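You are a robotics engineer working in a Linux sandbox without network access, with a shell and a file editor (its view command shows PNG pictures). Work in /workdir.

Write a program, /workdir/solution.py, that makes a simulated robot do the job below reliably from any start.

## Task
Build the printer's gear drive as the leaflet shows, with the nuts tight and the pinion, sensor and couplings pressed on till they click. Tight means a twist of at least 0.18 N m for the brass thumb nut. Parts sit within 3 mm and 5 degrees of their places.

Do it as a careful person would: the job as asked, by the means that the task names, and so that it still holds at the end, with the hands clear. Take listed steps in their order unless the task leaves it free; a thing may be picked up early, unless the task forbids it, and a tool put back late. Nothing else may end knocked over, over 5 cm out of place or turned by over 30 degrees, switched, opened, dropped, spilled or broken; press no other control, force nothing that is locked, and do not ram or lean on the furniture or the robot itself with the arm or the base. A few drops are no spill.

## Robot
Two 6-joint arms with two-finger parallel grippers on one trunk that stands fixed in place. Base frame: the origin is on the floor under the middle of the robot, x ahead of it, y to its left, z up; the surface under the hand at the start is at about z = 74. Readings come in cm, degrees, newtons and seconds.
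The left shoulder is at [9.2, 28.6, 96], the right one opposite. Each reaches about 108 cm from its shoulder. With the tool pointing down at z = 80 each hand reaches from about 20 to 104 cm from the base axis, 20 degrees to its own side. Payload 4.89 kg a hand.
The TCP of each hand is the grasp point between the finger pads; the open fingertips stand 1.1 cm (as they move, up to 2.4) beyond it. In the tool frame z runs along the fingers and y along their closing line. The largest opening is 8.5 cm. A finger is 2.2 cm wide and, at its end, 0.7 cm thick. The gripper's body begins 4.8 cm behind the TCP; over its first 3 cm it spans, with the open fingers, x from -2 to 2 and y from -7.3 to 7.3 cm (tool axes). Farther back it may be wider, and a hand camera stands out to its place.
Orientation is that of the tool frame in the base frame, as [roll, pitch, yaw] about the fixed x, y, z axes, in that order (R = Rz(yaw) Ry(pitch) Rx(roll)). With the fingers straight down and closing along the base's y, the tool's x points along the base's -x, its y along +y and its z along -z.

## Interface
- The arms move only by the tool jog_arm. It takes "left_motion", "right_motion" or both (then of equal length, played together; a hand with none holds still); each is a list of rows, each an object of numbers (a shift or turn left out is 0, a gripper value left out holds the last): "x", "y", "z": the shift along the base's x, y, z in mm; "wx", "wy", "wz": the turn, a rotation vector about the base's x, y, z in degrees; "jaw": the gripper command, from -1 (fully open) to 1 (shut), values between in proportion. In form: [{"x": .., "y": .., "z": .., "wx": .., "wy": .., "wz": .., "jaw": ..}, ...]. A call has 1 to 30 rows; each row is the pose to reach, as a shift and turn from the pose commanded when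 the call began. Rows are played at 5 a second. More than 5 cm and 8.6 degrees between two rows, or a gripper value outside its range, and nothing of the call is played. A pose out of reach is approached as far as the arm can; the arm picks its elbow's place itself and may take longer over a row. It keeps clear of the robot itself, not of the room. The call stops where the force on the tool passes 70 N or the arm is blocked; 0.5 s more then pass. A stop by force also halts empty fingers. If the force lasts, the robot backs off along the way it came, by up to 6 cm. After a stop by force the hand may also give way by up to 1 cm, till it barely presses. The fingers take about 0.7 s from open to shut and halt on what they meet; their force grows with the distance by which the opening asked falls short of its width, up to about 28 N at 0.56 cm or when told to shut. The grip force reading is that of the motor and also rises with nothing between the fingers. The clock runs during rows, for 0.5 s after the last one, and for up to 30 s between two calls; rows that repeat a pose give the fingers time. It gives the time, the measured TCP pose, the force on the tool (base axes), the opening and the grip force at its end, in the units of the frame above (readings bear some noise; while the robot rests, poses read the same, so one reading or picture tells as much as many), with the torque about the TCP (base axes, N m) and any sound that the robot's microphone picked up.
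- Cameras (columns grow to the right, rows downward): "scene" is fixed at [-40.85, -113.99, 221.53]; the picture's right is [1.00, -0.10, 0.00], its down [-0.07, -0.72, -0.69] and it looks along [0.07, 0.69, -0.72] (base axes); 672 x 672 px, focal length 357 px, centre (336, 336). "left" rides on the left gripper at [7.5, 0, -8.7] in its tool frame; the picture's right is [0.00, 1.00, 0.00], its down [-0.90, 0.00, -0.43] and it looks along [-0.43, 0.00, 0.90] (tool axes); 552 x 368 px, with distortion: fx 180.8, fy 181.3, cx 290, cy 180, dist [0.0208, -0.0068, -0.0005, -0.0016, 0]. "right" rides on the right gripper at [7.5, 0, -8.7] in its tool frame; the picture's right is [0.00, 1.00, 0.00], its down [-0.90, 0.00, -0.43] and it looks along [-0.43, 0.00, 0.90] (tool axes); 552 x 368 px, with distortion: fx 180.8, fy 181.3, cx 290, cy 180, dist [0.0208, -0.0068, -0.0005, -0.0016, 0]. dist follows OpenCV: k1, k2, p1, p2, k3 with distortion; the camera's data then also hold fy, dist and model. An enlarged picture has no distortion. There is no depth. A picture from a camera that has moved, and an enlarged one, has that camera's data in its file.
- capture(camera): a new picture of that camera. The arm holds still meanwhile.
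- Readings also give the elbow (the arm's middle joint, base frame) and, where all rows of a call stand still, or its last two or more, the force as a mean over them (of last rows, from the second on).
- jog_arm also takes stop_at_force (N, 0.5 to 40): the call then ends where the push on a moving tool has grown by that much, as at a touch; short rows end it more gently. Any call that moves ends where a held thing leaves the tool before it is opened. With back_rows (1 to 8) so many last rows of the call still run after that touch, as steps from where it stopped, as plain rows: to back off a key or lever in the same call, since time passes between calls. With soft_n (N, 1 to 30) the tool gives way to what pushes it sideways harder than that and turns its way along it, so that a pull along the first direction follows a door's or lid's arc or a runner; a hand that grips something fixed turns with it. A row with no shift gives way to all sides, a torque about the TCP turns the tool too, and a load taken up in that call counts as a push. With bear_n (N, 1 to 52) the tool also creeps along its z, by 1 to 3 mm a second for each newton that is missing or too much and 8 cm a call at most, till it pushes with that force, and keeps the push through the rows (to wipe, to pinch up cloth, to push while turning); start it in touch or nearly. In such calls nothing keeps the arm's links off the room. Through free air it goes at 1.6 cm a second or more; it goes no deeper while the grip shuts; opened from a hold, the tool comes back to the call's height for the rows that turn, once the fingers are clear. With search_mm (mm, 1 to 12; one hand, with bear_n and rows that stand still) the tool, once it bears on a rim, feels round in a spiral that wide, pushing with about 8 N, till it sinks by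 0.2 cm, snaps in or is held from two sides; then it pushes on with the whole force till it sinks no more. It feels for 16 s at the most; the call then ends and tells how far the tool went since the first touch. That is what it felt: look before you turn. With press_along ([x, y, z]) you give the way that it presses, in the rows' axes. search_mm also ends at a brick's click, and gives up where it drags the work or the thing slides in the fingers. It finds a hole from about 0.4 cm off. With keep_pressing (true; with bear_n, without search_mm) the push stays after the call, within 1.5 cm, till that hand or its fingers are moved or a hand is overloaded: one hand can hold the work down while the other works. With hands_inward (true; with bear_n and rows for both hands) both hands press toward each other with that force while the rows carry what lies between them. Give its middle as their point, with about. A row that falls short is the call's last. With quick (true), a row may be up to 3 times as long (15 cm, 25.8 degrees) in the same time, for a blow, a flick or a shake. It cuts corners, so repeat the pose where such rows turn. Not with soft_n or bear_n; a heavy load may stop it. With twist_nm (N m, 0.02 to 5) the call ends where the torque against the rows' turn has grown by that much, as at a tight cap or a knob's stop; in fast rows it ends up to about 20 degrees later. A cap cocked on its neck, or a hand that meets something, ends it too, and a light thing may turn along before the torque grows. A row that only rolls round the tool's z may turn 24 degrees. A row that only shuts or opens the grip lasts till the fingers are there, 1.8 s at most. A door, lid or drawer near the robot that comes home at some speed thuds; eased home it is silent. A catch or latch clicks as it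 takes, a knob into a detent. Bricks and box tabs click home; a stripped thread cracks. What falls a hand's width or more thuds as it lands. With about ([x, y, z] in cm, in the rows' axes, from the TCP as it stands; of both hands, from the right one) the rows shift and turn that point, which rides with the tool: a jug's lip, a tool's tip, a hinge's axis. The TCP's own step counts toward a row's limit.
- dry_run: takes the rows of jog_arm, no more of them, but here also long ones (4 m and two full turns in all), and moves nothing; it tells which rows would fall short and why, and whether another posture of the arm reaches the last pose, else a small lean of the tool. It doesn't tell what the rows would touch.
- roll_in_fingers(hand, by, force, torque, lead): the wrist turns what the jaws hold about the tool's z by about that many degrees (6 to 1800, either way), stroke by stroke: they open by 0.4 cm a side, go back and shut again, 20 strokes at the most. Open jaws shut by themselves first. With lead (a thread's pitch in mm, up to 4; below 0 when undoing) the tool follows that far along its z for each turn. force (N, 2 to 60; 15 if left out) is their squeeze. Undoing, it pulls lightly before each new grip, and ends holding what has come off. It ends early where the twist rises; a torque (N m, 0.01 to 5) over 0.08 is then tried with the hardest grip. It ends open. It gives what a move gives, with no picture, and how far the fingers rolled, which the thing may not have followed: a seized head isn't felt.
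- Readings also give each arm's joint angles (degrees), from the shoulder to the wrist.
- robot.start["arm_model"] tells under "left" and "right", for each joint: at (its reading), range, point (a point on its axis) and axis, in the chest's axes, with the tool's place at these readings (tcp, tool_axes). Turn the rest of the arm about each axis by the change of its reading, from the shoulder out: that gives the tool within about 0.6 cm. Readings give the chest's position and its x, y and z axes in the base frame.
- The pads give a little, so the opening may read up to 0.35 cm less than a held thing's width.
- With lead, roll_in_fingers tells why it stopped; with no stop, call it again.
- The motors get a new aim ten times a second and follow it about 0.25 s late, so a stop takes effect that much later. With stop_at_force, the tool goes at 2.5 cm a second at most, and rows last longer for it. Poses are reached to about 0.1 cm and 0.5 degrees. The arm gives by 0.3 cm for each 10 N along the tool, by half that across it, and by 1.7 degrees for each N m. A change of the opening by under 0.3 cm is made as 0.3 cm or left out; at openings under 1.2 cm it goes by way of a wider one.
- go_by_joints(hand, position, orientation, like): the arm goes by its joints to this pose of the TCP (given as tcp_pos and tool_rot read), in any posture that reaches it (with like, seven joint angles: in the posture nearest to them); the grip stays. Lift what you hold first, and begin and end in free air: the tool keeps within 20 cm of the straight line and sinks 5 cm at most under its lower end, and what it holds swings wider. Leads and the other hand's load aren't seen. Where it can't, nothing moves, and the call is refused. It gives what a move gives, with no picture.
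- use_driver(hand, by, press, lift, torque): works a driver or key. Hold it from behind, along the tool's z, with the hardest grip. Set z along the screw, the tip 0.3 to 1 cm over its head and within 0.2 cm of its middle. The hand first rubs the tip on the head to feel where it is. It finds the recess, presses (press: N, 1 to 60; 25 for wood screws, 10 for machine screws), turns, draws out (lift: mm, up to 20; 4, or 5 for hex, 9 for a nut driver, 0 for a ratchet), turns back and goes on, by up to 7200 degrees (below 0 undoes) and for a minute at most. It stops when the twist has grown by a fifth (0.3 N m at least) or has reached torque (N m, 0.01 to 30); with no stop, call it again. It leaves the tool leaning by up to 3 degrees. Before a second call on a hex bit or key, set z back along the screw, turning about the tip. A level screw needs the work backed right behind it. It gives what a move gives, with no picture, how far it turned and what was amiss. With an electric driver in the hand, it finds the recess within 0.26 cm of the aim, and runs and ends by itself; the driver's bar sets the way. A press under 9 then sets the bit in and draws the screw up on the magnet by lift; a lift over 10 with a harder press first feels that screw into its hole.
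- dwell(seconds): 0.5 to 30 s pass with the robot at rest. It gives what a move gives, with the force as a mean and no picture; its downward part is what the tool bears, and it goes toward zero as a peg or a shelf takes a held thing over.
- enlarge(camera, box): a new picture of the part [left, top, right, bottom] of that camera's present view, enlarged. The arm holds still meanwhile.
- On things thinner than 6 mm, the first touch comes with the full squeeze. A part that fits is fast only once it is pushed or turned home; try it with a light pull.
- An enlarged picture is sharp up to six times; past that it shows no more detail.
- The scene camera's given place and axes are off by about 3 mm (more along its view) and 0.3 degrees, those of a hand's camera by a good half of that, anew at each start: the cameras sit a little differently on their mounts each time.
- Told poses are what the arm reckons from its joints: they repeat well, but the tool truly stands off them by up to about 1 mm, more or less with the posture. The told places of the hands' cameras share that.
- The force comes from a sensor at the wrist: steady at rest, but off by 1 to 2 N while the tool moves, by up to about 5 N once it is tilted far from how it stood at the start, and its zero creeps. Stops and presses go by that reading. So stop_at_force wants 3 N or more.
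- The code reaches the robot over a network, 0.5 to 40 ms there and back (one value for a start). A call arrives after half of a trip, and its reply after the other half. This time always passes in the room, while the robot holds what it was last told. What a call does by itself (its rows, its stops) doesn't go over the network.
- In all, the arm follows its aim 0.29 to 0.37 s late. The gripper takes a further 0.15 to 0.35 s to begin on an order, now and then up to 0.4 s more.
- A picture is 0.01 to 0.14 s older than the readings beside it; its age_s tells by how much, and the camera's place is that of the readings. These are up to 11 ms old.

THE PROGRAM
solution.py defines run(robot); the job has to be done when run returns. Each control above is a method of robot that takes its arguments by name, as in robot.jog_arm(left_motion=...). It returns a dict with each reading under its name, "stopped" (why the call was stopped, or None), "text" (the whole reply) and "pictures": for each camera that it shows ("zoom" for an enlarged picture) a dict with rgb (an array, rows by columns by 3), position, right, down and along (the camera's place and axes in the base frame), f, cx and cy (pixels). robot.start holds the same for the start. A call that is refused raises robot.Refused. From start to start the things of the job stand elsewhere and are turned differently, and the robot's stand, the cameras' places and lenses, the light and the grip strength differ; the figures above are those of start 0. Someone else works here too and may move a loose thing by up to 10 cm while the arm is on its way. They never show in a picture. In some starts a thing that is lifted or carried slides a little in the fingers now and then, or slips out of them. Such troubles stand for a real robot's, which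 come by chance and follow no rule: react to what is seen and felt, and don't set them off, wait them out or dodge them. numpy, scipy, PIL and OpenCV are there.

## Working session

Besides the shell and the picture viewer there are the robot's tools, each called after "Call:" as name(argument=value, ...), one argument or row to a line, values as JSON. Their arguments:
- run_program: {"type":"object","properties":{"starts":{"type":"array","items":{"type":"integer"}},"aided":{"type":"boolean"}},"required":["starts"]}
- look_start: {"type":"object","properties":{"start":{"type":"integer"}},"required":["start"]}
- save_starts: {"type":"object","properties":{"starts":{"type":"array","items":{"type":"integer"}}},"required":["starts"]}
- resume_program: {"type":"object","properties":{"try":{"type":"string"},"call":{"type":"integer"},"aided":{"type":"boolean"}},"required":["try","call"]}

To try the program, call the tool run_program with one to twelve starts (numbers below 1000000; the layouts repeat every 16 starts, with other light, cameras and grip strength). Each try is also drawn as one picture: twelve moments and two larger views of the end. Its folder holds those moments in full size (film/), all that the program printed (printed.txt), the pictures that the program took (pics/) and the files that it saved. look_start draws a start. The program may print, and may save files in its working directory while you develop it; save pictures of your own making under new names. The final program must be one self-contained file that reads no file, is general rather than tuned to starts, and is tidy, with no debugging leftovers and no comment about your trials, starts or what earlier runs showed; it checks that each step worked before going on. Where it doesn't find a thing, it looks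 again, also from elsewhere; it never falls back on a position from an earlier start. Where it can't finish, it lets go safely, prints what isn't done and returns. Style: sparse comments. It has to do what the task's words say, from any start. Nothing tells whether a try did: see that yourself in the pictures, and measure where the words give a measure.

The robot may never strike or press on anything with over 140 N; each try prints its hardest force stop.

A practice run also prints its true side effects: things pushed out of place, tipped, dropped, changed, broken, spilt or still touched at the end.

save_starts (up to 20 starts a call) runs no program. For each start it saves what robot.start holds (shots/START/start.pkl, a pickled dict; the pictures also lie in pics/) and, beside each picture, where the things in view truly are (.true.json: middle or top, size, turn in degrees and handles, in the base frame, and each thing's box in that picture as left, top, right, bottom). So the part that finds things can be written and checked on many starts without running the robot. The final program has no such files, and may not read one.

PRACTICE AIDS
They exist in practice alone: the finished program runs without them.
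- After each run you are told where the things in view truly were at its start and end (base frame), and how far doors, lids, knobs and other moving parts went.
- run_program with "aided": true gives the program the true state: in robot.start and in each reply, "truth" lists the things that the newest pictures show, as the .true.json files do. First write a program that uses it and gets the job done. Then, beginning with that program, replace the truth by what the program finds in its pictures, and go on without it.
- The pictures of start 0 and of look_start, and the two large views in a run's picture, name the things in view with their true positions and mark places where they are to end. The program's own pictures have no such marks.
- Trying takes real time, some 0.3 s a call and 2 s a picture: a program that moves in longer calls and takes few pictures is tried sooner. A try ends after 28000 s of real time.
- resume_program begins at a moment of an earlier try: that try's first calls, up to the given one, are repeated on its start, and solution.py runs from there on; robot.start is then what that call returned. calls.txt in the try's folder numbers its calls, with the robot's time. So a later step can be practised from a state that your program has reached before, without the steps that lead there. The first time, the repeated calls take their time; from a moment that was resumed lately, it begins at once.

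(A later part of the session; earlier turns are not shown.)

```bash
cd /workdir; cat src/a_geo.py src/b_parts.py
```

```text
"""Builds the printer's gear drive. Lengths are in cm, poses are 4x4 matrices in the base frame."""
import functools
import itertools
from collections import namedtuple

import cv2
import numpy as np
from scipy.spatial.transform import Rotation

X, Y, Z = np.eye(3)


def unit(v):
    return v / (np.linalg.norm(v, axis=-1, keepdims=True) + 1e-12)


def dot(a, b):
    return (a * b).sum(-1)


def turn(axis, degrees):
    return cv2.Rodrigues(np.radians(degrees) * np.asarray(axis, float))[0]


def rotvec(R):
    return Rotation.from_matrix(R).as_rotvec(degrees=True)


def angle(a, b):
    return np.degrees(np.arccos(np.clip(dot(unit(a), unit(b)), -1, 1)))


def turned(A, B):
    return np.degrees(np.arccos(np.clip(((A[..., :3, :3] * B[..., :3, :3]).sum((-1, -2)) - 1) / 2, -1, 1)))


def swing(a, b):
    """The least turn that takes direction a to direction b."""
    axis = np.cross(a, b)
    if np.linalg.norm(axis) < 1e-6:
        axis = np.cross(a, X if abs(a[0]) < 0.9 else Y)
    return turn(unit(axis), angle(a, b))


def pose(R=np.eye(3), p=(0, 0, 0)):
    T = np.eye(4)
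    T[:3, :3], T[:3, 3] = R, p
    return T


def inv(T):
    return pose(T[:3, :3].T, -T[:3, :3].T @ T[:3, 3])


def apply(T, points):
    return np.asarray(points, float) @ T[:3, :3].T + T[:3, 3]


def shifted(T, by):
    return pose(T[:3, :3], T[:3, 3] + by)


def nudged(T, step, pivot):
    """T turned about the pivot by step[:3] (radians) and shifted by step[3:]."""
    R = cv2.Rodrigues(np.array(step[:3], float))[0]
    return pose(R, pivot - R @ pivot + step[3:]) @ T


def spaced(a, b, gap):
    n = max(1, int(np.ceil(abs(b - a) / gap)))
    return a + (b - a) * (np.arange(n) + 0.5) / n


def circle(n):
    a = (np.arange(n) + 0.5) * 2 * np.pi / n
    return np.c_[np.cos(a), np.sin(a), np.zeros(n)]


class Rod:
    """An upright cylinder, with or without teeth."""

    def __init__(self, r, z0, z1, x=0.0, y=0.0, teeth=False, sharp=True):
        self.r, self.z0, self.z1, self.teeth, self.sharp = r, z0, z1, teeth, sharp
        self.middle = np.array([x, y, (z0 + z1) / 2])
        self.half = np.array([r, r, (z1 - z0) / 2])

    def distance(self, points):
        d = points - self.middle
        a, b = np.hypot(d[:, 0], d[:, 1]) - self.r, np.abs(d[:, 2]) - self.half[2]
        return np.hypot(np.maximum(a, 0), np.maximum(b, 0)) + np.minimum(np.maximum(a, b), 0)

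    def hides(self, points, eye, grow):
        p, d = points - self.middle, eye - points + 1e-9
        r, h = self.r + grow - 0.1 * self.teeth, self.half[2] + grow
        a, b = (d[:, :2] ** 2).sum(1), (p[:, :2] * d[:, :2]).sum(1)
        disc = b * b - a * ((p[:, :2] ** 2).sum(1) - r * r)
        root = np.sqrt(np.maximum(disc, 0))
        t0, t1 = (-h - p[:, 2]) / d[:, 2], (h - p[:, 2]) / d[:, 2]
        near = np.maximum(np.maximum((-b - root) / a, np.minimum(t0, t1)), 0)
        return (disc > 0) & (near < np.minimum(np.minimum((root - b) / a, np.maximum(t0, t1)), 1))

    def corners(self, gap=0.3):
        rim = circle(max(12, int(6.3 * self.r / gap))) * self.r + self.middle
        return np.r_[rim - Z * self.half[2], rim + Z * self.half[2]]

    def surface(self, gap):
        rings = [(self.r, z) for z in np.linspace(-1, 1, int(2 * self.half[2] / gap) + 2)]
        rings += [(r, z) for r in np.arange(self.r - gap, 0, -gap) for z in (-1, 1)]
        return np.concatenate([circle(int(6.3 * r / gap) + 3) * r + self.middle + Z * z * self.half[2] for r, z in rings])

    def edges(self, eye, gap):
        if not self.sharp:
            return np.zeros((0, 7))
        out = [ring_edges(self.middle + Z * self.half[2] * side, self.r - 0.09 * self.teeth, gap, self.teeth) for side in (-1, 1)]
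        away = (eye - self.middle) * [1, 1, 0]
        reach = np.linalg.norm(away)
        if reach > 1.5 * self.r:
            for side in (-1, 1):
                p = self.middle + turn(Z, side * np.degrees(np.arccos(self.r / reach))) @ away * self.r / reach
                steep = reach / np.linalg.norm(eye - self.middle)
                out.append(line_edges(p - Z * self.half[2], p + Z * self.half[2], gap / steep, self.teeth))
        return np.concatenate(out)


class Block:
    def __init__(self, x0, x1, y0, y1, z0, z1):
        self.middle = np.array([x0 + x1, y0 + y1, z0 + z1]) / 2
        self.half = np.abs([x1 - x0, y1 - y0, z1 - z0]) / 2

    def distance(self, points):
        d = np.abs(points - self.middle) - self.half
        return np.sqrt((np.maximum(d, 0) ** 2).sum(1)) + np.minimum(d.max(1), 0)

    def hides(self, points, eye, grow):
        p, d = points - self.middle, eye - points + 1e-9
        t0, t1 = (-self.half - grow - p) / d, (self.half + grow - p) / d
        return np.maximum(np.minimum(t0, t1).max(1), 0) < np.minimum(np.maximum(t0, t1).min(1), 1)

    def corners(self):
        return np.array(list(itertools.product((-1, 1), repeat=3))) * self.half + self.middle

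    def surface(self, gap):
        axes = [np.linspace(-1, 1, int(2 * h / gap) + 2) for h in self.half]
        grid = np.stack(np.meshgrid(*axes), -1).reshape(-1, 3)
        return grid[np.abs(grid).max(1) == 1] * self.half + self.middle

    def edges(self, eye, gap):
        c = self.corners()
        return np.concatenate([line_edges(c[i], c[i | bit], gap) for i in range(8) for bit in (1, 2, 4) if not i & bit])


def ring_edges(middle, r, gap, toothed=False):
    """Edge samples are rows of point, direction and whether the edge is toothed."""
    c = circle(max(12, int(6.3 * r / gap)))
    return np.c_[c * r + middle, -c[:, 1], c[:, 0], c[:, 2], np.full(len(c), float(toothed))]


def line_edges(a, b, gap, toothed=False):
    a, b = np.array(a, float), np.array(b, float)
    t = spaced(0, 1, gap / np.linalg.norm(b - a))[:, None]
    return np.c_[a + t * (b - a), np.tile(unit(b - a), (len(t), 1)), np.full(len(t), float(toothed))]


class Shape:
    """Solids, with the marks (bores, holes, slots) that show on them."""

    def __init__(self, solids, marks=(), gap=0.15):
        self.solids, self.marks, self.gap = solids, list(marks), gap
        self.corners = np.concatenate([s.corners() for s in solids])
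        self.middle = (self.corners.min(0) + self.corners.max(0)) / 2
        self.radius = np.linalg.norm(self.corners - self.middle, axis=1).max()
        self.height = self.corners[:, 2].max()


class Body:
    def __init__(self, shape, T):
        self.shape, self.T = shape, T

    @property
    def middle(self):
        return apply(self.T, self.shape.middle)

    @property
    def axis(self):
        return self.T[:3, 2]

    def corners(self):
        return apply(self.T, self.shape.corners)

    def distance(self, points):
        local = apply(inv(self.T), points)
        return np.min([s.distance(local) for s in self.shape.solids], axis=0)

    def hides(self, points, eye, grow):
        back = inv(self.T)
        local, eye = apply(back, points), apply(back, eye)
        return np.any([s.hides(local, eye, grow) for s in self.shape.solids], axis=0)

    def edges(self, eye, covers=()):
        local_eye = apply(inv(self.T), eye)
        e = np.concatenate([s.edges(local_eye, self.shape.gap) for s in self.shape.solids] + self.shape.marks)
        points = apply(self.T, e[:, :3])
        seen = ~self.hides(points, eye, -0.012)
        for other in covers:
            seen &= ~other.hides(points, eye, 0.06)
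        return points[seen], e[seen, 3:6] @ self.T[:3, :3].T, e[seen, 6] > 0


# The frame: x to its back, y to its left, z up from the plate. Pins are (x, y, height).
TABLE = 74.0
PLATE = TABLE + 3.0
PINS = {
    "pinion": (-3.81, 0.0, 1.39), "idler": (-3.36, 2.575, 2.57), "main": (-1.34, -2.08, 2.57),
    "drum": (3.82, -4.1, 4.07), "step": (0.27, -7.08, 2.57), "bridge": (-2.7, -5.0, 2.57),
    "reduction": (0.62, 4.02, 2.57), "clutch": (-4.05, 7.84, 2.57), "fuser": (2.73, 7.56, 4.07),
    "relay": (-0.745, 6.95, 2.57), "left stud": (0.0, 10.665, 4.465), "back stud": (4.43, -10.28, 4.465),
    "front stud": (-4.43, -10.28, 4.465),
}
STUDS = ("left stud", "back stud", "front stud")
SHAFTS = ("fuser", "drum")
TAB = (5.08, 1.4, 0.43)
PLACES = {**PINS, "tab": TAB, "studs": (0.0, 0.0, 4.465)}
LOWER, UPPER, GEAR_TOP = (0.0, 0.85), (0.95, 1.75), 2.7
SLEEVE_TOP, COVER_TOP = 2.8, 3.1
SEAT_HEIGHTS = {"cover": SLEEVE_TOP, "nut": COVER_TOP, "coupling": 3.15}
PRESSED = ("sensor", "pinion", "coupling")
GEARS = ("idler", "main", "drum", "step", "bridge", "reduction", "clutch", "fuser", "relay")
STEPS = ([("sensor", "tab"), ("pinion", "pinion")] + [(name, name) for name in GEARS] + [("sleeve", stud) for stud in STUDS]
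         + [("cover", "studs")] + [("nut", stud) for stud in STUDS] + [("coupling", shaft) for shaft in SHAFTS])
SPINS = np.array([pose(turn(Z, degrees)) for degrees in range(0, 360, 15)])


def bore(z, r=0.31, x=0.0, y=0.0):
    return ring_edges(np.array([x, y, z]), r, 0.07)


def outline(half_x, half_y, z):
    c = [(-half_x, -half_y, z), (half_x, -half_y, z), (half_x, half_y, z), (-half_x, half_y, z)]
    return [line_edges(c[i - 1], c[i], 0.12) for i in range(4)]


class Kind(Shape):
    """A kind of part: its colour, the range of its brightness against the wood's, and how many the drive has."""

    def __init__(self, name, colour, solids, marks, gap=0.15, count=1, shade=(-9, 9), reversible=False):
        super().__init__(solids, marks, gap)
        self.name, self.colour, self.count, self.shade, self.reversible = name, colour, count, shade, reversible
        self.least_score = 0.45 if colour in ("grey", "yellow") else 0.3
        self.round = isinstance(solids[0], Rod)
        self.coloured = Shape(solids[1:] if name == "cover" else solids)
        self.skin = np.concatenate([s.surface(0.5) for s in solids])
        self.spins = SPINS[::1 if self.round else 24 if name == "cover" else 12]
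        self.ends = np.array([np.eye(4), pose(turn(X, 180), Z * self.height)][:1 + reversible])
        self.attitudes = self.families()
        self.centre = np.average([s.middle for s in solids], axis=0, weights=[s.half.prod() for s in solids])
        self.lowest = min(self.lift(family[0]) for family in self.attitudes)

    def families(self):
        """The ways it may lie, each with its turns about the vertical."""
        if self.name == "cover":
            return [[turn(Z, yaw) for yaw in range(0, 360, 6)]]
        if not self.round:
            faces = [turn(X, 90)] + [turn(Y, tilt) for tilt in (0, 70, 90, 110, 180)]
            return [[turn(Z, yaw) @ face for yaw in range(0, 360, 15)] for face in faces]
        tilts = range(0, 91 if self.reversible else 181, 15)
        return [[turn(axis, tilt) for axis in circle(max(1, round(24 * np.sin(np.radians(tilt)))))] for tilt in tilts]

    def lift(self, R):
        return ((self.centre - self.corners) @ R[2]).max()

    def odds(self, R):
        """How likely it is to rest this way."""
        if R[2, 2] > 0.993:
            return 1.0
        return np.exp((self.lowest - self.lift(R)) / 2.5) * (0.92 if R[2, 2] > -0.5 else 0.8)


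def gear(name, colour, lower=None, upper=None, foot=None, **more):
    solids = [Rod(lower, *LOWER, teeth=True) if lower else Rod(foot or 0.6, 0, UPPER[0])]
    if upper:
        solids.append(Rod(upper, *UPPER, teeth=True))
    solids.append(Rod(0.6, UPPER[1] if upper else LOWER[1], GEAR_TOP))
    return Kind(name, colour, solids, [bore(0), bore(GEAR_TOP)], reversible=not (lower or foot), **more)


KINDS = {kind.name: kind for kind in (
    gear("main", "grey", 2.5, 1.09, shade=(-0.25, 9)), gear("idler", "grey", 1.91, shade=(-1.2, 0)),
    gear("bridge", "grey", None, 2.32, shade=(-9, -0.4)), gear("step", "red", 2.11, 1.42), gear("drum", "blue", 2.7),
    gear("reduction", "yellow", 2.5, 1.27), gear("relay", "green", None, 2.08), gear("fuser", "orange", None, 1.6),
    gear("clutch", "purple", None, 1.52, 1.1),
    Kind("pinion", "yellow", [Rod(0.89, 0, 0.82, teeth=True), Rod(0.6, 0.82, 2.2)], [bore(0), bore(2.2)], 0.12),
    Kind("sensor", "teal", [Block(-0.6, 0.6, -1.3, 1.3, 0, 1.42), Block(-0.6, 0.6, -1.3, -0.41, 1.42, 2.2),
                            Block(-0.6, 0.6, 0.41, 1.3, 1.42, 2.2)], outline(0.25, 0.7, 0)),
    Kind("sleeve", "grey", [Rod(0.705, 0, SLEEVE_TOP)], [bore(0, 0.325), bore(SLEEVE_TOP, 0.325)], 0.12, 3, (-0.8, 9), True),
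    Kind("nut", "yellow", [Rod(0.7, 0, 0.48), Rod(1.32, 0.48, 1.5)], [bore(0, 0.33), bore(1.5, 0.33)], 0.12, 3),
    Kind("coupling", "grey", [Rod(0.9, 0, 1.4), Rod(0.6, 1.4, 1.7, sharp=False)], [bore(0)], 0.12, 2, (-9, -0.35)),
    Kind("cover", "green", [Block(-6, 6, -11.8, 11.8, 0, 0.3), Block(-1.41, -0.81, -2.6, 2.6, 0.3, 2.3)],
         [bore(0.3, 0.36, *PINS[name][:2]) for name in STUDS + SHAFTS], 0.3),
)}
FRAME = Shape([Block(-7.2, 7.2, -12.5, 12.5, -0.3, 0), Block(TAB[0] - 0.22, TAB[0] + 0.22, TAB[1] - 0.7, TAB[1] + 0.7, 0, TAB[2])]
              + [Rod(0.295, 0, h - 0.176, x, y) for x, y, h in PINS.values()],
              [bore(h, 0.176, x, y) for x, y, h in PINS.values()], 0.3)
FEET = Shape([Rod(0.9, -3, -0.3, x, y) for x in (-6, 6) for y in (-11.3, 11.3)])
BOARD = Block(-12.5, 12.5, -13.5, 13.5, -0.6, 0)
BOARDS = (Shape([BOARD] + [Rod(0.25, 0, 1.2, x, y) for x in (-8.4, 0, 8.4) for y in (-8.83, 0, 8.83)], gap=0.3),
          Shape([BOARD] + [Rod(0.25, 0, 1.2, -4.25, y) for y in (1.6, 6.1, 10.6)]
                + [Block(0.1, 11.8, y - 0.38, y + 0.38, 0, 0.8) for y in (-7.05, 7.05)], gap=0.3))
LEAFLET = Shape([Block(-0.3, 12, -21.3, 21.3, -4, 28.5)])
LEAFLET_LEAN = 20
```

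```bash
cd /workdir; cat src/c_see.py src/d_hand.py
```

```text
# Colours are log(red / green) and log(blue / green), less those of the wooden top; a third figure is log brightness.
WOOD, BOARD_TONE, PLATE_TONE = (0.18, -0.3, 4.8), (-0.25, 0.34, -0.13), (-0.15, 0.23, 0.15)
COLOURS = [("grey", -0.15, 0.25), ("yellow", -0.02, -0.46), ("yellow", 0.1, -0.8), ("wood", 0, 0), ("wood", 0.05, -0.1),
           ("board", -0.25, 0.34), ("board", -0.3, 0.4), ("blue", -0.52, 0.63), ("purple", 0.08, 0.72), ("red", 0.55, 0.16),
           ("green", -0.57, -0.27), ("orange", 0.37, -0.22), ("orange", 0.45, -0.65), ("teal", -0.89, 0.23)]


class View:
    """An enlarged picture with its camera's pose (axes: right, down, along)."""

    def __init__(self, picture, T, covers=()):
        self.rgb, self.T, self.covers = picture["rgb"], T, list(covers)
        self.f, self.centre = picture["f"], np.array([picture["cx"], picture["cy"]]) - 0.5
        self.size = np.array(self.rgb.shape[1::-1])
        self.blurs = {}

    @property
    def eye(self):
        return self.T[:3, 3]

    def project(self, points):
        d = (points - self.eye) @ self.T[:3, :3]
        return d[..., :2] / np.maximum(d[..., 2:], 0.1) * self.f + self.centre

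    def scale(self, point):
        return self.f / max((point - self.eye) @ self.T[:3, 2], 1.0)

    def inside(self, pixels, border=2):
        return ((pixels > border) & (pixels < self.size - 1 - border)).all(-1)

    def ground(self, pixels, z):
        d = (np.asarray(pixels, float) - self.centre) / self.f
        rays = np.concatenate([d, np.ones_like(d[..., :1])], -1) @ self.T[:3, :3].T
        return self.eye + rays * (z - self.eye[2]) / np.minimum(rays[..., 2:], -0.02)

    def blurred(self, blur):
        level = max(0, int(round(2 * np.log2(max(blur, 0.1) / 0.8))))
        if level not in self.blurs:
            self.blurs[level] = cv2.GaussianBlur(self.rgb.astype(np.float32), (0, 0), 0.8 * 2 ** (level / 2))
        return self.blurs[level]

    def sample(self, pixels, blur):
        return cv2.remap(self.blurred(blur), pixels.astype(np.float32), None, cv2.INTER_LINEAR, borderMode=cv2.BORDER_REPLICATE)

    def paint(self, bodies, grow=0.0):
        mask = np.zeros(self.size[::-1], np.uint8)
        for body in bodies:
            rim = int(2 * grow * min(self.scale(body.middle), 60))
            for solid in body.shape.solids:
                pixels = self.project(apply(body.T, solid.corners()))
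                hull = cv2.convexHull(np.clip(pixels, -2e4, 2e4).round().astype(np.int32))
                cv2.fillConvexPoly(mask, hull, 1)
                if rim:
                    cv2.polylines(mask, [hull], True, 1, rim)
        return mask > 0

    def classify(self, surfaces=()):
        """Names each pixel's colour, with the picture balanced on the surfaces that should show, wood by default."""
        logs = np.log(cv2.GaussianBlur(self.rgb.astype(np.float32), (0, 0), 1.0) + 4)
        tone = logs @ np.array([[1, 0, 0.33], [-1, -1, 0.34], [0, 1, 0.33]], np.float32)
        off = tone.copy()
        for body, expected in surfaces:
            mask = self.paint([body])
            off[mask] = tone[mask] - expected
        off, shift = off[::6, ::6].reshape(-1, 3), np.array(WOOD)
        for reach in (0.2, 0.14, 0.1, 0.07, 0.05):
            near = np.linalg.norm(off[:, :2] - shift[:2], axis=1) < reach
            if near.sum() > 30:
                shift = np.median(off[near], axis=0)
        u, v, self.light = np.moveaxis(tone - shift.astype(np.float32), 2, 0)
        self.labels = np.argmin([np.hypot(u - a, v - b) for _, a, b in COLOURS], axis=0).astype(np.uint8)
        glare = self.rgb[..., :2].min(2) > 232
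        self.labels[glare] = self.rgb[..., 2][glare] < 195

    def mask(self, colour):
        return np.array([name == colour for name, _, _ in COLOURS])[self.labels]


def match_edges(body, view, spread, covers=()):
    """For each shown edge point: its place, the direction across it, the way to the picture's edge, and how much that tells."""
    points, along, toothed = body.edges(view.eye, list(covers) + view.covers)
    pixels = view.project(points)
    keep = view.inside(pixels, 4)
    points, along, toothed, pixels = points[keep], along[keep], toothed[keep], pixels[keep]
    across = unit(np.cross(along, points - view.eye))
    per_cm = (view.project(points + 0.01 * across) - pixels) * 100
    tangent = unit(view.project(points + 0.01 * along) - pixels)
    per_cm -= tangent * (per_cm * tangent).sum(1, keepdims=True)
    way, strength = np.zeros(len(points)), np.zeros(len(points))
    scale = view.scale(body.middle)
    for group, least in ((~toothed, 0.8 / scale), (toothed, max(0.8 / scale, 0.07))):
        if not group.any():
            continue
        blur = max(spread / 3, least)
        wide = max(spread, 1.5 * blur)
        steps = np.arange(-12, 13) * wide / 5
        line = pixels[group, None] + steps[:, None] * per_cm[group, None]
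        colours = view.sample(line, blur * scale)
        slope = np.linalg.norm(colours[:, 2:] - colours[:, :-2], axis=2) / (0.4 * wide) * max(blur, 1.3 / scale)
        steps = steps[1:-1]
        contrast = slope / (colours[:, 1:-1].mean(2) + 15)
        worth = contrast / (contrast + 0.1) * np.exp(-0.5 * (steps / wide) ** 2)
        worth[:, 1:-1] *= (slope[:, 1:-1] >= slope[:, 2:]) & (slope[:, 1:-1] >= slope[:, :-2])
        best = worth[:, 1:-1].argmax(1) + 1
        rows = np.arange(len(best))
        a, b, c = slope[rows, best - 1], slope[rows, best], slope[rows, best + 1]
        way[group] = steps[best] + np.clip(0.5 * (a - c) / np.minimum(a - 2 * b + c, -1e-6), -0.5, 0.5) * wide / 5
        strength[group] = (worth[rows, best] > 0) / (1 + (0.04 / (contrast[rows, best] + 1e-6)) ** 2)
        if group is not toothed:
            cross = np.stack([unit(per_cm[group]), -unit(per_cm[group]), tangent[group], -tangent[group]], 1)
            round_it = view.sample((pixels[group] + way[group, None] * per_cm[group])[:, None] + cross, blur * scale)
            over, beside = ((round_it[:, ::2] - round_it[:, 1::2]) ** 2).sum(2).T
            strength[group] *= over / (over + 4 * beside + 1e-6)
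    slack = np.where(toothed, max(spread, 0.1), max(spread, 1.2 / scale))
    return points, across, way, strength, slack, np.where(toothed, 0.4, 1.0)


COARSE = (0.4, 0.3, 0.2, 0.14, 0.1, 0.07, 0.05, 0.035, 0.025)
FINE = COARSE[3:]


def edge_rows(body, view, spread, covers):
    points, across, way, strength, slack, _ = match_edges(body, view, spread, covers)
    weight = np.sqrt(strength / (1 + (2 * way / slack) ** 2)) / slack / 4
    return points, across * weight[:, None], way * weight


def fit(body, views, leeway, spreads=COARSE, covers=(), axes=np.eye(3)):
    """The body moved onto the pictures' edges. Leeway: expected error about (degrees) and along (cm) the axes."""
    stiff = np.kron(np.eye(2), axes.T) / np.r_[np.radians(leeway[:3]), leeway[3:]][:, None]
    body, moved = Body(body.shape, body.T), np.zeros(6)
    for spread in spreads:
        rows, gaps = [stiff], [-stiff @ moved]
        for view in views:
            points, across, way = edge_rows(body, view, spread, covers)
            rows.append(np.c_[np.cross(points - body.middle, across), across])
            gaps.append(way)
        step = np.linalg.lstsq(np.concatenate(rows), np.concatenate(gaps), rcond=None)[0]
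        body.T = nudged(body.T, step, body.middle)
        moved += step
    return body


def edge_score(body, views, covers=(), spread=0.04):
    """The share of the body's edges that the pictures show."""
    way, strength, slack, weight = np.concatenate([match_edges(body, view, spread, covers)[2:] for view in views], axis=1)
    return (weight * strength * np.exp(-0.5 * (way / slack) ** 2)).sum() / max(weight.sum(), 30)


def calibrate(frame, views):
    """The frame's place at its known height and the camera's error on its mount that together suit all the views."""
    frame, error, moved = Body(frame.shape, frame.T), np.eye(4), np.zeros(12)
    stiff = 1 / np.r_[np.radians([0.05, 0.05, 10]), 2, 2, 0.005, np.radians([0.15] * 3), [0.25] * 3]
    for spread in COARSE + COARSE[-1:]:
        rows, gaps = [np.diag(stiff)], [-stiff * moved]
        for view in views:
            points, across, way = edge_rows(frame, view, spread, ())
            R = view.T[:3, :3]
            rows.append(np.c_[np.cross(points - frame.middle, across), across, -np.cross(points - view.eye, across) @ R, -across @ R])
            gaps.append(way)
        step = np.linalg.lstsq(np.concatenate(rows), np.concatenate(gaps), rcond=None)[0]
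        frame.T = nudged(frame.T, step[:6], frame.T[:3, 3])
        change = nudged(np.eye(4), step[6:], np.zeros(3))
        error, moved = error @ change, moved + step
        for view in views:
            view.T = view.T @ change
    return frame, error


DOWN = np.diag([-1.0, 1.0, -1.0])
MOUNT = pose(turn(Y, -25.45) @ turn(Z, 90), (7.5, 0, -8.7))


def tip_reach(width):
    """How far the fingertips stand beyond the TCP: they swing out on their links as they shut."""
    return 1.1 + 0.935 * (np.sqrt(5.715 ** 2 - (width / 2 - 0.49) ** 2) - 4.3)


def finger_blocks(width):
    tip, w = tip_reach(width), width / 2
    return [block for s in (-1, 1) for block in (Block(-1.1, 1.1, s * w, s * (w + 0.7), tip - 3.8, tip),
                                                 Block(-0.8, 0.8, s * (w + 0.7), s * (w + 1.35), tip - 3.8, tip - 0.6))]


def link_blocks(width):
    tip, w = tip_reach(width), width / 2
    return [block for s in (-1, 1) for block in (Block(-1.4, 1.4, s * w, s * (w + 3.0), tip - 5.6, tip - 3.8),
                                                 Block(-1.9, 1.9, s * min(w, 1.5), s * (6.2 + 0.26 * w), -7.8, tip - 5.6))]


PALM = [Block(-2, 2, -4.3, 4.3, -8.5, -4.8), Rod(3.9, -19, -8.3), Block(-5.8, -3.7, -1.8, 1.8, -11.4, -7.4),
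        Block(3.7, 9.6, -2.2, 2.2, -11.8, -7.6)]


class Hand:
    def __init__(self, robot, side):
        self.robot, self.side = robot, side
        self.sign = 1 if side == "left" else -1
        model = robot.start["arm_model"][side]
        used = [i for i, axis in enumerate(model["axis"]) if any(axis)]
        points, axes = np.array(model["point"])[used], unit(np.array(model["axis"])[used])
        self.shoulder = points[0] + robot.start["chest position"]
        self.upper, self.fore = (np.linalg.norm(np.cross(points[i + 1] - points[i], axes[1])) for i in (1, 2))
        self.aside = (points[4] - points[0]) @ axes[1]
        self.neck = abs((points[5] - points[4]) @ axes[4])
        self.length = abs((model["tcp"] - points[4]) @ axes[5])
        self.mount, self.offset = MOUNT, np.zeros(3)
        self.note(robot.start)

    def note(self, reply):
        def get(name):
            return np.array(reply[f"{self.side}_{name}"])

        self.T = pose(Rotation.from_euler("xyz", get("tool_rot"), degrees=True).as_matrix(), get("tcp_pos") + self.offset)
        self.width, self.text = float(get("width")), reply["text"]
        return reply

    def posture(self, T):
        """For tool poses: the elbow's bend, the wrist's side lean and roll, and the middles of the wrist's housings."""
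        x, z = T[..., :3, 0], T[..., :3, 2]
        wrist = T[..., :3, 3] - self.length * z - self.shoulder
        heading = np.arctan2(wrist[..., 1], wrist[..., 0]) - np.arcsin(self.aside / np.hypot(wrist[..., 0], wrist[..., 1]))
        across = np.stack([-np.sin(heading), np.cos(heading), 0 * heading], -1)
        neck = unit(np.cross(z, across))
        knuckle = wrist - self.neck * neck
        span = dot(knuckle, knuckle) - self.aside ** 2
        bend = np.arccos(np.clip((span - self.upper ** 2 - self.fore ** 2) / (2 * self.upper * self.fore), -1, 1))
        roll = np.arctan2(-dot(x, np.cross(z, neck)), -dot(x, neck))
        housings = np.stack([wrist, knuckle, knuckle - self.aside * across], -2) + self.shoulder
        return np.degrees(bend), 90 - angle(z, across), np.degrees(roll), housings

    def strain(self, T):
        """0 for an easy pose, more toward the arm's limits, infinite past them."""
        bend, lean, roll, _ = self.posture(T)
        fine = (bend > 22) & (bend < 140) & (abs(lean) < 58) & (abs(roll) < 165) & (self.sign * T[..., 1, 3] > -26)
        return np.where(fine, np.maximum(0, 40 - bend) / 18 + (roll / 180) ** 2, np.inf)

    def between(self, start, end, step):
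        """Poses along the straight way, with the wrist rolling within its range."""
        way, sweep = end[:3, 3] - start[:3, 3], rotvec(swing(start[:3, 2], end[:3, 2]))
        first, last = self.posture(np.array([start, end]))[2]

        def at(share):
            T = pose(turn(sweep, share) @ start[:3, :3], start[:3, 3] + share * way)
            return T @ pose(turn(Z, first + share * (last - first) - self.posture(T)[2]))

        n = max(1, int(np.ceil(np.linalg.norm(way) / step)))
        while True:
            poses = [at(share) for share in np.linspace(0, 1, n + 1)]
            most = turned(np.array(poses[1:]), np.array(poses[:-1])).max()
            if most < 8:
                return poses[1:]
            n = int(np.ceil(n * most / 7.8))

    def jog(self, poses, width=None, **options):
        jaw = {} if width is None else {"jaw": float(np.clip(1 - width / 4.27, -1, 1))}
        rows = []
        for T in poses:
            change = np.r_[10 * (T[:3, 3] - self.T[:3, 3]), rotvec(T[:3, :3] @ self.T[:3, :3].T)]
            rows.append(dict(zip(("x", "y", "z", "wx", "wy", "wz"), change.round(3).tolist()), **jaw))
        return self.note(self.robot.jog_arm(**{self.side + "_motion": rows}, **options))

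    def move(self, *stops, width=None, step=4.0, **options):
        """Goes straight from pose to pose; false if something stopped it."""
        poses = [T for start, end in zip((self.T,) + stops, stops) for T in self.between(start, end, step) + [end]]
        while poses:
            n = sum(1 for _ in itertools.takewhile(lambda T: turned(T, self.T) < 165, poses[:30]))
            if self.jog(poses[:n], width, **options)["stopped"]:
                return False
            poses = poses[n:]
        return True

    def grip(self, width):
        self.jog([self.T] * 2, width)

    def look(self, point, span):
        """An enlarged picture that shows about span cm round the point."""
        d = apply(inv(self.T @ self.mount), point)
        lens = self.robot.start["pictures"][self.side]
        size = np.array(lens["rgb"].shape[1::-1])
        depth = max(d[2], 1.0)
        half = np.clip(lens["f"] * span / depth * np.linalg.norm(d) / depth / size[1], 1 / 6, 1) * size / 2
        middle = np.clip(d[:2] / depth * lens["f"] + [lens["cx"], lens["cy"]], half, size - half)
        reply = self.robot.enlarge(camera=self.side, box=np.r_[middle - half, middle + half].round().astype(int).tolist())
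        if f"{self.side}_tcp_pos" in reply:
            self.note(reply)
        gripper = Body(Shape(finger_blocks(self.width) + link_blocks(self.width) + PALM[:1]), self.T)
        return View(reply["pictures"]["zoom"], self.T @ self.mount, [gripper])
```

```bash
cd /workdir; cat src/e_scene.py src/f_plan.py
```

```text
def find_sheets(views, colour, z, half_x, half_y, turns, backed=False):
    """The likeliest poses of a rectangle of this colour with something else round it, from a map of the top."""
    cell = 0.5
    xs, ys = np.arange(35, 130, cell), np.arange(-75, 75, cell)
    points = np.stack(np.meshgrid(xs, ys, [z], indexing="ij"), -1)[:, :, 0]
    votes, count = np.zeros((2,) + points.shape[:2], np.float32)
    for view in views:
        value = view.mask(colour) - 1.0 * view.mask("wood") - 0.5 * (view.mask("board") & (colour != "board"))
        shown = ~view.paint(view.covers, 0.3)
        pixels = view.project(points).astype(np.float32)
        votes += cv2.remap((value * shown).astype(np.float32), pixels, None, cv2.INTER_LINEAR)
        count += cv2.remap(shown.astype(np.float32), pixels, None, cv2.INTER_LINEAR)
    votes /= np.maximum(count, 1)
    steps = np.arange(-48, 49) * cell
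    grid = np.stack(np.meshgrid(steps, steps, [0], indexing="ij"), -1)[:, :, 0]
    found = []
    for degrees in turns:
        x, y, _ = np.moveaxis(grid @ turn(Z, degrees), 2, 0)
        out = np.maximum(abs(x) - half_x, abs(y) - half_y)
        kernel = (np.clip(-2 * out / cell, -1, 1) * (out < 2) * ~(backed & (x > half_x))).astype(np.float32)
        worth = cv2.filter2D(votes, -1, kernel / abs(kernel).sum(), borderType=cv2.BORDER_CONSTANT)
        for _ in range(2):
            _, best, _, (j, i) = cv2.minMaxLoc(worth)
            found.append((best, pose(turn(Z, degrees), points[i, j])))
            cv2.circle(worth, (j, i), int(half_y / cell), -1, -1)
    found.sort(key=lambda f: -f[0])
    return [(worth, T) for i, (worth, T) in enumerate(found)
            if all(np.linalg.norm(T[:3, 3] - other[:3, 3]) > half_y for _, other in found[:i])][:2]


def fit_sheet(shapes, T, views, turns):
    """The shape and turn that suit the pictures best, with the score."""
    views = [view for view in views if view.inside(view.project(apply(T, shapes[0].corners[:8])), 0).any()]
    leeway = (0.05, 0.05, 5, 1, 1, 0.1)
    slab = fit(Body(Shape(shapes[0].solids[:1], gap=0.5), T), views, leeway, (0.8, 0.6, 0.4, 0.3, 0.2, 0.14))
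    options = [fit(Body(shape, slab.T @ pose(turn(Z, degrees))), views, leeway, FINE[:3]) for shape in shapes for degrees in turns]
    return max(((edge_score(body, views, spread=0.1) if views else 0, body) for body in options), key=lambda o: o[0])


def stencil(body, view, zoom):
    """The body's coloured outline as a small picture, its top face counting double, and that picture's corner."""
    outlines = [view.project(apply(body.T, solid.corners())) * zoom for solid in body.shape.coloured.solids]
    low = np.floor(np.concatenate(outlines).min(0))
    picture = np.zeros((np.concatenate(outlines).max(0) - low + 2).astype(int)[::-1], np.float32)
    shiny = body.shape.name == "sleeve"
    for pixels in outlines:
        cv2.fillConvexPoly(picture, cv2.convexHull(((pixels - low) * 16).astype(np.int32)), 0.5 if shiny else 1, shift=4)
    if shiny and body.axis @ unit(view.eye - body.middle) > 0.5:
        cv2.fillConvexPoly(picture, ((outlines[0][len(outlines[0]) // 2:] - low) * 16).astype(np.int32), 1.5, shift=4)
    return picture, low


def overlap(body, view, evidence):
    """The share of the body's outline that has its colour, and how much of that colour it explains."""
    picture, low = stencil(body, view, 1.0)
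    shown = cv2.warpAffine(evidence, np.c_[np.eye(2), -low], picture.shape[::-1]) * picture
    return np.maximum(shown, 0).sum() / picture.sum(), np.maximum(shown, 0.2 * shown).sum()


def polish(body, views, covers=(), leeway=(20, 20, 20, 0.6, 0.6, 0.4), axes=np.eye(3)):
    """The best fit from starts round this pose, as a part with its score."""
    def tried(T, spreads):
        moved = fit(Body(body.shape, T), views, leeway, spreads, covers, axes)
        return Part(moved, edge_score(moved, views, covers))

    best = max(tried(body.T, COARSE), tried(body.T, FINE), key=lambda part: part.score)
    tilt = 2 if body.shape.radius > 5 else 14
    for _ in range(3):
        if best.score > 0.85:
            break
        pivot = apply(best.T, body.shape.centre)
        steps = [np.r_[np.radians(tilt) * axis @ best.T[:3, :3].T, 0, 0, 0] for axis in circle(6)]
        steps += [np.r_[0, 0, 0, 0.3 * way] for way in circle(4)]
        other = max((tried(nudged(best.T, step, pivot), COARSE[2:]) for step in steps), key=lambda part: part.score)
        if other.score < best.score + 0.02:
            break
        best = other
    return best


class Part(Body):
    def __init__(self, body, score=1.0):
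        super().__init__(body.shape, body.T)
        self.kind, self.score = body.shape, score


class Scene:
    """What is known to stand on the table."""

    def __init__(self):
        self.frame, self.leaflet = None, None
        self.boards, self.loose, self.mounted = [], [], []

    def find_frame(self, views):
        for worth, T in find_sheets(views, "grey", PLATE, 7.2, 12.5, range(-90, 90, 4)):
            score, frame = fit_sheet([FRAME], T, views, (0, 180))
            if worth > 0.5 and score > 0.55:
                self.frame = frame
                return True
        return False

    def find_fixtures(self, views):
        sheets = find_sheets(views, "board", TABLE + 0.6, 12.5, 13.5, range(-90, 90, 4))
        self.boards = [fit_sheet(BOARDS, T, views, (0, 180))[1] for worth, T in sheets if worth > 0.4]
        worth, T = find_sheets(views, "grey", TABLE, 1.0, 21, range(-30, 31), backed=True)[0]
        if worth > 0.4:
            self.leaflet = Body(LEAFLET, T @ pose(turn(Y, LEAFLET_LEAN), -X))

    def fixtures(self):
        return [self.frame, Body(FEET, self.frame.T)] + self.boards + [self.leaflet] * bool(self.leaflet)

    def bodies(self, but=None):
        return [body for body in self.fixtures() + self.loose + self.mounted if body is not but]

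    def floors(self, view, pixel):
        """The heights on which a thing seen at this pixel may rest."""
        def over(body, z, margin):
            return body.shape.solids[0].distance(apply(inv(body.T), view.ground([pixel], z + 1)) * [1, 1, 0])[0] < margin

        floors = [TABLE + 0.6 * any(over(board, TABLE, 0.3) for board in self.boards)]
        stacked = [1.4] * bool(self.mounted) + [COVER_TOP] * any(part.kind.name == "cover" for part in self.mounted)
        return floors + [PLATE + z for z in [0] + stacked if over(self.frame, PLATE + z, 0.5)]

    def classify(self, view):
        view.classify([(board, BOARD_TONE) for board in self.boards] + [(self.frame, PLATE_TONE)] * bool(self.frame))

    def covers(self, view, body):
        """The bodies that may hide some of this one."""
        ray = unit(view.eye - body.middle)
        return [other for other in [self.frame] + self.loose + self.mounted
                if other is not body and getattr(other.shape, "name", "") != "cover"
                and np.linalg.norm(np.cross(other.middle - body.middle, ray)) < other.shape.radius + body.shape.radius]

    def evidence(self, view, colour):
        """1 where the colour shows and nothing known explains it, -1 where it doesn't show, 0 where hidden."""
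        parts = self.loose + self.mounted
        solid = [part for part in parts if part.kind.name != "cover"]
        alike = [part for part in parts if part.kind.colour == colour or colour == "grey"]
        value = np.where(view.mask(colour), 1.0, -1.0).astype(np.float32)
        value[view.paint(solid + [self.frame] * (colour == "grey")) & (value < 0)] = 0
        value[view.paint(view.covers + alike + [self.frame] * (colour == "grey") + [self.leaflet] * bool(self.leaflet), 0.2)] = 0
        return value

    def guesses(self, view, evidence, blob, kind, floor):
        """The few poses of a part on this floor whose outlines suit a patch of colour best."""
        pixel, middle = np.argwhere(blob).mean(0)[::-1], kind.coloured.middle
        radius = kind.coloured.radius * view.scale(view.ground(pixel, floor + 1))
        if not 0.25 < blob.sum() / radius ** 2 < 14:
            return []
        zoom = min(1.0, 14 / radius)
        reach = int(zoom * (2 * radius + 0.5 * np.sqrt(blob.sum())))
        origin = np.round(pixel * zoom) - reach
        patch = cv2.warpAffine(evidence, np.c_[np.eye(2) * zoom, -origin], (2 * reach, 2 * reach))
        found = []
        for family in kind.attitudes:
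            height = floor - (kind.corners @ family[0][2]).min() + middle @ family[0][2]
            tries = []
            for R in family:
                picture, low = stencil(Body(kind, pose(R, view.ground(pixel, height) - R @ middle)), view, zoom)
                if max(picture.shape) < 2 * reach:
                    _, gain, _, at = cv2.minMaxLoc(cv2.matchTemplate(patch, picture, cv2.TM_CCORR))
                    T = pose(R, view.ground(pixel + (origin + at - low) / zoom, height) - R @ middle)
                    tries.append((gain * kind.odds(R), T))
            found += sorted(tries, key=lambda t: -t[0])[:4 if kind.name == "cover" else 2]
        order = sorted(range(len(found)), key=lambda i: -found[i][0])[:5]
        return [Body(kind, T) for i, (gain, T) in enumerate(found) if gain > 0 and (i in order or T[2, 2] > 0.999 or abs(T[2, 2]) < 0.01)]

    def identify(self, view, evidence, blob, kinds):
        """The part that best explains a patch of colour, or None."""
        shade, best = np.median(view.light[blob]), (0, None)
        for kind, floor in itertools.product(kinds, self.floors(view, np.argwhere(blob).mean(0)[::-1])):
            if not kind.shade[0] < shade < kind.shade[1]:
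                continue
            for body in self.guesses(view, evidence, blob, kind, floor + 0.8 * (kind.name == "cover" and floor < PLATE)):
                covers = self.covers(view, body)
                body = fit(body, [view], (12, 12, 12, 0.5, 0.5, 0.3), COARSE[1:-2], covers)
                score = edge_score(body, [view], covers, 0.05)
                fill, gain = overlap(body, view, evidence)
                merit = gain * score ** 3 * kind.odds(body.T[:3, :3])
                if fill > 0.3 and score > kind.least_score and merit > best[0]:
                    best = merit, Part(body, score)
        return best[1]

    def scan(self, view):
        """Checks the known loose parts in a picture, and looks in it for others."""
        self.classify(view)
        hidden = view.paint(view.covers, 0.3)
        for part in list(self.loose):
            pixels = view.project(apply(part.T, part.kind.coloured.corners))
            if view.inside(pixels).all() and not hidden[tuple(pixels.astype(int).T[::-1])].any():
                covers = self.covers(view, part)
                moved = fit(part, [view], (4, 4, 4, 0.3, 0.3, 0.2), FINE[:3], covers)
                score = edge_score(moved, [view], covers, 0.05)
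                if score < 0.8 * part.score:
                    self.loose.remove(part)
                elif score > part.score:
                    part.T, part.score = moved.T, score
        scale = view.scale(view.ground(view.size / 2, TABLE + 1))
        wanted = [kind for kind in KINDS.values() if sum(part.kind is kind for part in self.mounted) < kind.count]
        for colour in sorted({kind.colour for kind in wanted}, key=lambda colour: (colour == "grey", colour)):
            tried = np.zeros(view.labels.shape, bool)
            for _ in range(12):
                evidence = self.evidence(view, colour)
                smooth = cv2.GaussianBlur(((evidence > 0) & ~tried).astype(np.float32), (0, 0), 0.2 * scale)
                _, blobs, stats, _ = cv2.connectedComponentsWithStats((smooth > 0.5).astype(np.uint8))
                areas = stats[:, cv2.CC_STAT_AREA] / scale ** 2
                areas[0] = areas[areas > 90] = 0
                if areas.max() < 0.6:
                    break
                blob = blobs == areas.argmax()
                part = self.identify(view, evidence, blob, [kind for kind in wanted if kind.colour == colour])
                self.loose += [part] * bool(part)
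                tried |= view.paint([part], 0.2) if part and (view.paint([part]) & blob).any() else blob
        view.blurs.clear()

    def examine(self, part, views):
        """The part as these close pictures show it, or None if it isn't there."""
        kind = part.kind
        self.loose = [other for other in self.loose if other is not part]
        self.scan(views[-1])
        twins = [other for other in self.loose if part.distance(other.middle[None])[0] < 0.5 or other.distance(part.middle[None])[0] < 0.5]
        self.loose = [other for other in self.loose if other not in twins]
        covers = self.covers(views[-1], part)
        starts = [other for other in twins if other.kind is kind] + [part]
        best = max((polish(start, views, covers) for start in starts), key=lambda found: found.score * kind.odds(found.T[:3, :3]) ** 0.2)
        there = (min(edge_score(best, [view], covers) for view in views) > max(kind.least_score, 0.7 * best.score)
                 and overlap(best, views[-1], views[-1].mask(kind.colour).astype(np.float32))[0] > 0.25)
        self.loose += [best] if there else twins
        return best if there else None

    def move_frame(self, frame):
        change = frame.T @ inv(self.frame.T)
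        self.frame = frame
        for part in self.mounted:
            part.T = change @ part.T

    def missing(self, kind):
        return kind.count - sum(part.kind is kind for part in self.loose + self.mounted)


JAW_GAP = 1.0
STEEPEST = 62


@functools.cache
def grasps(kind):
    """Tool poses in the part's frame whose pads lie well on it, with the widths held and the costs."""
    solids = [Rod(s.r - 0.14, s.z0, s.z1) if kind.round and s.teeth else s for s in kind.coloured.solids if not kind.round or s.sharp]
    origin = kind.coloured.middle * [1, 1, 0] * (not kind.round)
    skin = np.concatenate([s.surface(0.07) for s in solids]) - origin
    leans = [0, 7, 13, 20, 30, 38, 45, 52, 60] + [75, 90, 105, 120, 135, 150] * (kind.name != "cover")
    leans = {sign * lean for lean in leans + [180 - lean for lean in leans] * kind.reversible for sign in (1, -1)}
    found = []
    for spin, lean in itertools.product([0] if kind.round else [90, 270] if kind.name == "cover" else [0, 90], sorted(leans - {-180})):
        R = turn(Z, spin) @ turn(Y, lean) @ DOWN
        x, y, z, height = np.c_[skin @ R, skin[:, 2]][skin @ R[:, 1] > 0.2].T
        for aside in np.arange(-3.6, 3.7, 0.3):
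            under, best = abs(x - aside) < 1.22, {}
            if not under.any():
                continue
            px, py, pz, ph = x[under] - aside, y[under], z[under], height[under]
            for tip in np.arange(pz.min() + 0.4, min(pz.min() + 3.3, pz.max() + 0.3), 0.1 if abs(R[2, 2]) > 0.9 else 0.15):
                half = py[pz < tip + 0.14].max()
                touch = (py > half - 0.008) & (pz < tip - 0.05 - 0.15 * abs(R[2, 0])) & (abs(px) < 0.95)
                held, key = np.ptp(ph[touch]) if touch.any() else 0, round(half, 1)
                crest = not kind.round or any(abs(s.r - half) < 0.02 for s in solids)
                if crest and held > max(0.4, best.get(key, 0) + 0.03) and best.get(key, 0) < 1.3:
                    best[key] = held
                    cost = 1.5 * max(0, 1.1 - held) + 0.9 * abs(px[touch].mean()) + 0.5 * half
                    found.append((pose(R, origin + R @ [aside, 0, tip - tip_reach(2 * half)]), round(2 * half, 1), cost))
    return [np.array(column) for column in zip(*found)]


@functools.cache
def hull(width):
    """Points on the gripper as it shuts on this width, with the room that each needs."""
    fingers = [s.surface(0.37) for s in finger_blocks(width + JAW_GAP)] + [s.corners() for s in finger_blocks(width)[::2]]
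    rest = [s.surface(1.2) for s in link_blocks(width + JAW_GAP) + PALM]
    return np.concatenate(fingers + rest), np.repeat([0, 0.5], [sum(map(len, fingers)), sum(map(len, rest))])


def spread_out(poses, points):
    return (points @ poses[:, :3, :3].transpose(0, 2, 1) + poses[:, None, :3, 3]).reshape(-1, 3)


def tilt(poses):
    return angle(poses[..., :3, 2], -Z)


class Obstacles:
    def __init__(self, bodies):
        self.boxes = [(body, body.corners().min(0), body.corners().max(0)) for body in bodies]

    def distance(self, points, reach=2.5):
        gaps = np.full(len(points), reach)
        least, most = points.min(0) - reach, points.max(0) + reach
        for body, low, high in self.boxes:
            if (low < most).all() and (high > least).all():
                near = np.flatnonzero(((points > low - reach) & (points < high + reach)).all(1))
                if len(near):
                    gaps[near] = np.minimum(gaps[near], body.distance(points[near]) - 0.8 * (body.shape is LEAFLET))
        return gaps

    def gap(self, points, reach=2.5):
        return np.minimum(self.distance(points, reach), points[:, 2] - TABLE)

    def clearance(self, hand, poses, width, load=None):
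        """The least room round the gripper, the wrist and a load (points in the tool's frame) at each pose."""
        points, room = hull(round(width, 1))
        gaps = [self.gap(spread_out(poses, points)).reshape(len(poses), -1) - room,
                self.gap(hand.posture(poses)[3].reshape(-1, 3), 10.0).reshape(len(poses), -1) - 6.5]
        if load is not None:
            gaps.append(self.distance(spread_out(poses, load)).reshape(len(poses), -1))
        return np.concatenate(gaps, axis=1).min(1)

    def crowding(self, hand, T, width, load=None, wanted=0.3):
        gap = self.clearance(hand, T[None], width, load)[0]
        return np.inf if gap < 0.06 else 3 * max(0, wanted - gap)


def cheapest(bounds, extra, tries=300):
    """The index and cost of the least bounds[i] + extra(i), where extra is dear and never negative."""
    best = None, np.inf
    for i in np.argsort(bounds):
        if not bounds[i] < best[1] - 0.05 or tries < 0:
            break
        more = extra(i)
        if more is not None:
            best, tries = min(best, (i, bounds[i] + more), key=lambda option: option[1]), tries - 1
    return best


Goal = namedtuple("Goal", "name poses costs")
Plan = namedtuple("Plan", "cost hand T rel width goal")


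def seat_goal(kind, seat):
    poses = (seat @ kind.spins[:, None] @ kind.ends).reshape(-1, 4, 4)
    return Goal("seat", poses, np.zeros(len(poses)))


def table_goal(name, part, obstacles, penalty=0.0):
    """Poses on free table in front of the robot, to "stand" a part in or to "lay" it in."""
    kind, lean = part.shape, angle(part.axis, Z)
    spots = np.array(list(itertools.product((58, 62, 66), range(-15, 16, 5), [TABLE])))
    room = obstacles.distance(spots + Z, 10.0) - min(kind.radius, 5)
    costs = np.linalg.norm(spots - part.middle, axis=1) / 80 + abs(spots[:, 1]) / 25 + np.maximum(0, 6 - room) / 2
    chosen = np.argsort(costs)[:4]
    R = np.eye(3) if name == "stand" else turn(Y, lean if kind.round and 40 < lean < 105 else 90)
    rests = (SPINS[:, None] @ pose(R, -Z * (kind.corners @ R[2]).min()) @ kind.ends).reshape(-1, 4, 4)
    poses = np.concatenate([pose(p=spot) @ rests for spot in spots[chosen]])
    return Goal(name, poses, penalty + np.repeat(costs[chosen], len(rests)) + (1 + poses[:, 0, 2]) * (name == "lay") / 2)


def slope_cost(slopes, goal):
    return np.where(slopes < 21, (slopes / 10) ** 2, np.inf) if goal.name == "seat" else np.where(slopes < STEEPEST, slopes / 60, np.inf)


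def put_pose(hand, kind, rel, width, goal, obstacles, staying=False):
    """The best tool pose, and its cost, for setting a part held at rel down at this goal."""
    poses = goal.poses @ inv(rel)
    costs = goal.costs + slope_cost(tilt(poses), goal) + hand.strain(poses)
    costs = costs + staying * (turned(poses, hand.T) / 30 + np.linalg.norm((poses - hand.T)[:, :2, 3], axis=1) / 3)
    load = None if goal.name == "seat" else apply(rel, kind.skin)
    i, cost = cheapest(costs, lambda i: obstacles.crowding(hand, poses[i], width, load, 0.25), 24)
    return None if i is None else poses[i], cost


def plan_grasp(hands, active, part, goals, obstacles, staying=False, jitter=0.0):
    """The best way to take a part so that it can be put at one of the goals."""
    kind = part.kind
    holds, widths, costs = grasps(kind)
    poses = ((part.T @ kind.spins)[:, None] @ holds).reshape(-1, 4, 4)
    which = np.tile(np.arange(len(holds)), len(kind.spins))
    poses, which = poses[tilt(poses) < STEEPEST], which[tilt(poses) < STEEPEST]
    half = widths[which] / 2
    tips = np.stack([np.stack([np.full_like(half, x), side * (half + out), tip_reach(2 * half)], -1)
                     for x in (-1.1, 1.1) for side in (-1, 1) for out in (0, JAW_GAP / 2 + 0.7)], 1)
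    room = obstacles.gap(spread_out(poses, tips), 0.5).reshape(-1, 8).min(1)
    poses, which, room = poses[room > 0.06], which[room > 0.06], room[room > 0.06]
    tight = 3 * np.maximum(0, 0.3 - room)
    base = costs[which] + tilt(poses) / 60 + tight + jitter * np.random.random(len(poses))
    best = Plan(np.inf, *[None] * 5)
    for goal, hand in itertools.product(goals, hands):
        least = np.min([slope_cost(tilt(T @ holds), goal) for T in goal.poses[:len(kind.ends)]], axis=0) + goal.costs.min()

        @functools.cache
        def onward(b):
            return put_pose(hand, kind, inv(holds[b]), widths[b], goal, obstacles)[1] - least[b]

        def extra(i):
            if bounds[i] + onward(which[i]) < best.cost:
                return onward(which[i]) + obstacles.crowding(hand, poses[i], widths[which[i]]) - tight[i]

        bounds = base + least[which] + hand.strain(poses) + (0.5 + staying) * (hand is not active)
        bounds += (hand is active) * turned(poses, hand.T) / (40 if staying else 400)
        i, cost = cheapest(np.where(bounds < best.cost, bounds, np.inf), extra, 600)
        if cost < best.cost:
            best = Plan(cost, hand, poses[i], inv(holds[which[i]]), widths[which[i]], goal)
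    return best if best.hand else None


def viewpoint(hand, point, distance, obstacles, yaws=range(-120, 121, 15), like=None):
    """A tool pose whose camera looks down on the point, and its cost."""
    out = unit((point - hand.shoulder) * [1, 1, 0])
    poses, costs = [], []
    for lean, yaw, slant in itertools.product((0, 12, 24, 36), yaws, (0, 10, 20, 30)):
        R = turn(np.cross(out, Z), lean) @ turn(Z, yaw) @ swing(X, out) @ DOWN
        ray = R @ turn(Y, -slant) @ Z
        poses.append(pose(R, point - ray * distance - R @ MOUNT[:3, 3]))
        costs.append(angle(ray, -Z) / 20 + lean / 100)
    poses = np.array(poses)
    costs = costs + hand.strain(poses) + turned(poses, hand.T if like is None else like) / 200
    i, cost = cheapest(costs, lambda i: obstacles.crowding(hand, poses[i], 3.0, wanted=1.8))
    return None if i is None else poses[i], cost


def route(hand, goal, width, obstacles, load=None):
    """The stops of a low, clear way from the tool's pose to the goal."""
    start, best = hand.T, (-np.inf, None)
    points = np.concatenate([hull(round(width, 1))[0]] + ([] if load is None else [load]))
    far = np.linalg.norm((start - goal)[:2, 3]) > 6
    floor = TABLE + 4.6 - min((points @ T[2, :3]).min() for T in (start, goal)) if far else 0
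    wanted = min(1.2, obstacles.clearance(hand, np.array([start, goal]), width, load).min() - 0.05) if not far else 1.2
    for rise, back in sorted(itertools.product((0, 1, 2, 3.5, 5, 7, 10, 15, 22), (0, 8, 20)), key=sum):
        z = max(start[2, 3], goal[2, 3], floor) + rise
        up, over = (shifted(T, Z * (z - T[2, 3])) for T in (start, goal))
        stops = [up] + [shifted(T, -X * back) for T in (up, over) if back] + [over]
        poses = np.array([T for a, b in zip(stops, stops[1:]) for T in hand.between(a, b, 1.2)])
        bend, lean = hand.posture(poses)[:2]
        gap = obstacles.clearance(hand, poses, width, load).min() - 5 * ((bend.min() < 12) | (abs(lean).max() > 68))
        if gap > best[0]:
            best = gap, stops + [goal]
        if gap >= wanted:
            break
    stops = best[1]
    return [T for T, before in zip(stops, [start] + stops) if abs(T - before).max() > 0.01] or [goal]
```

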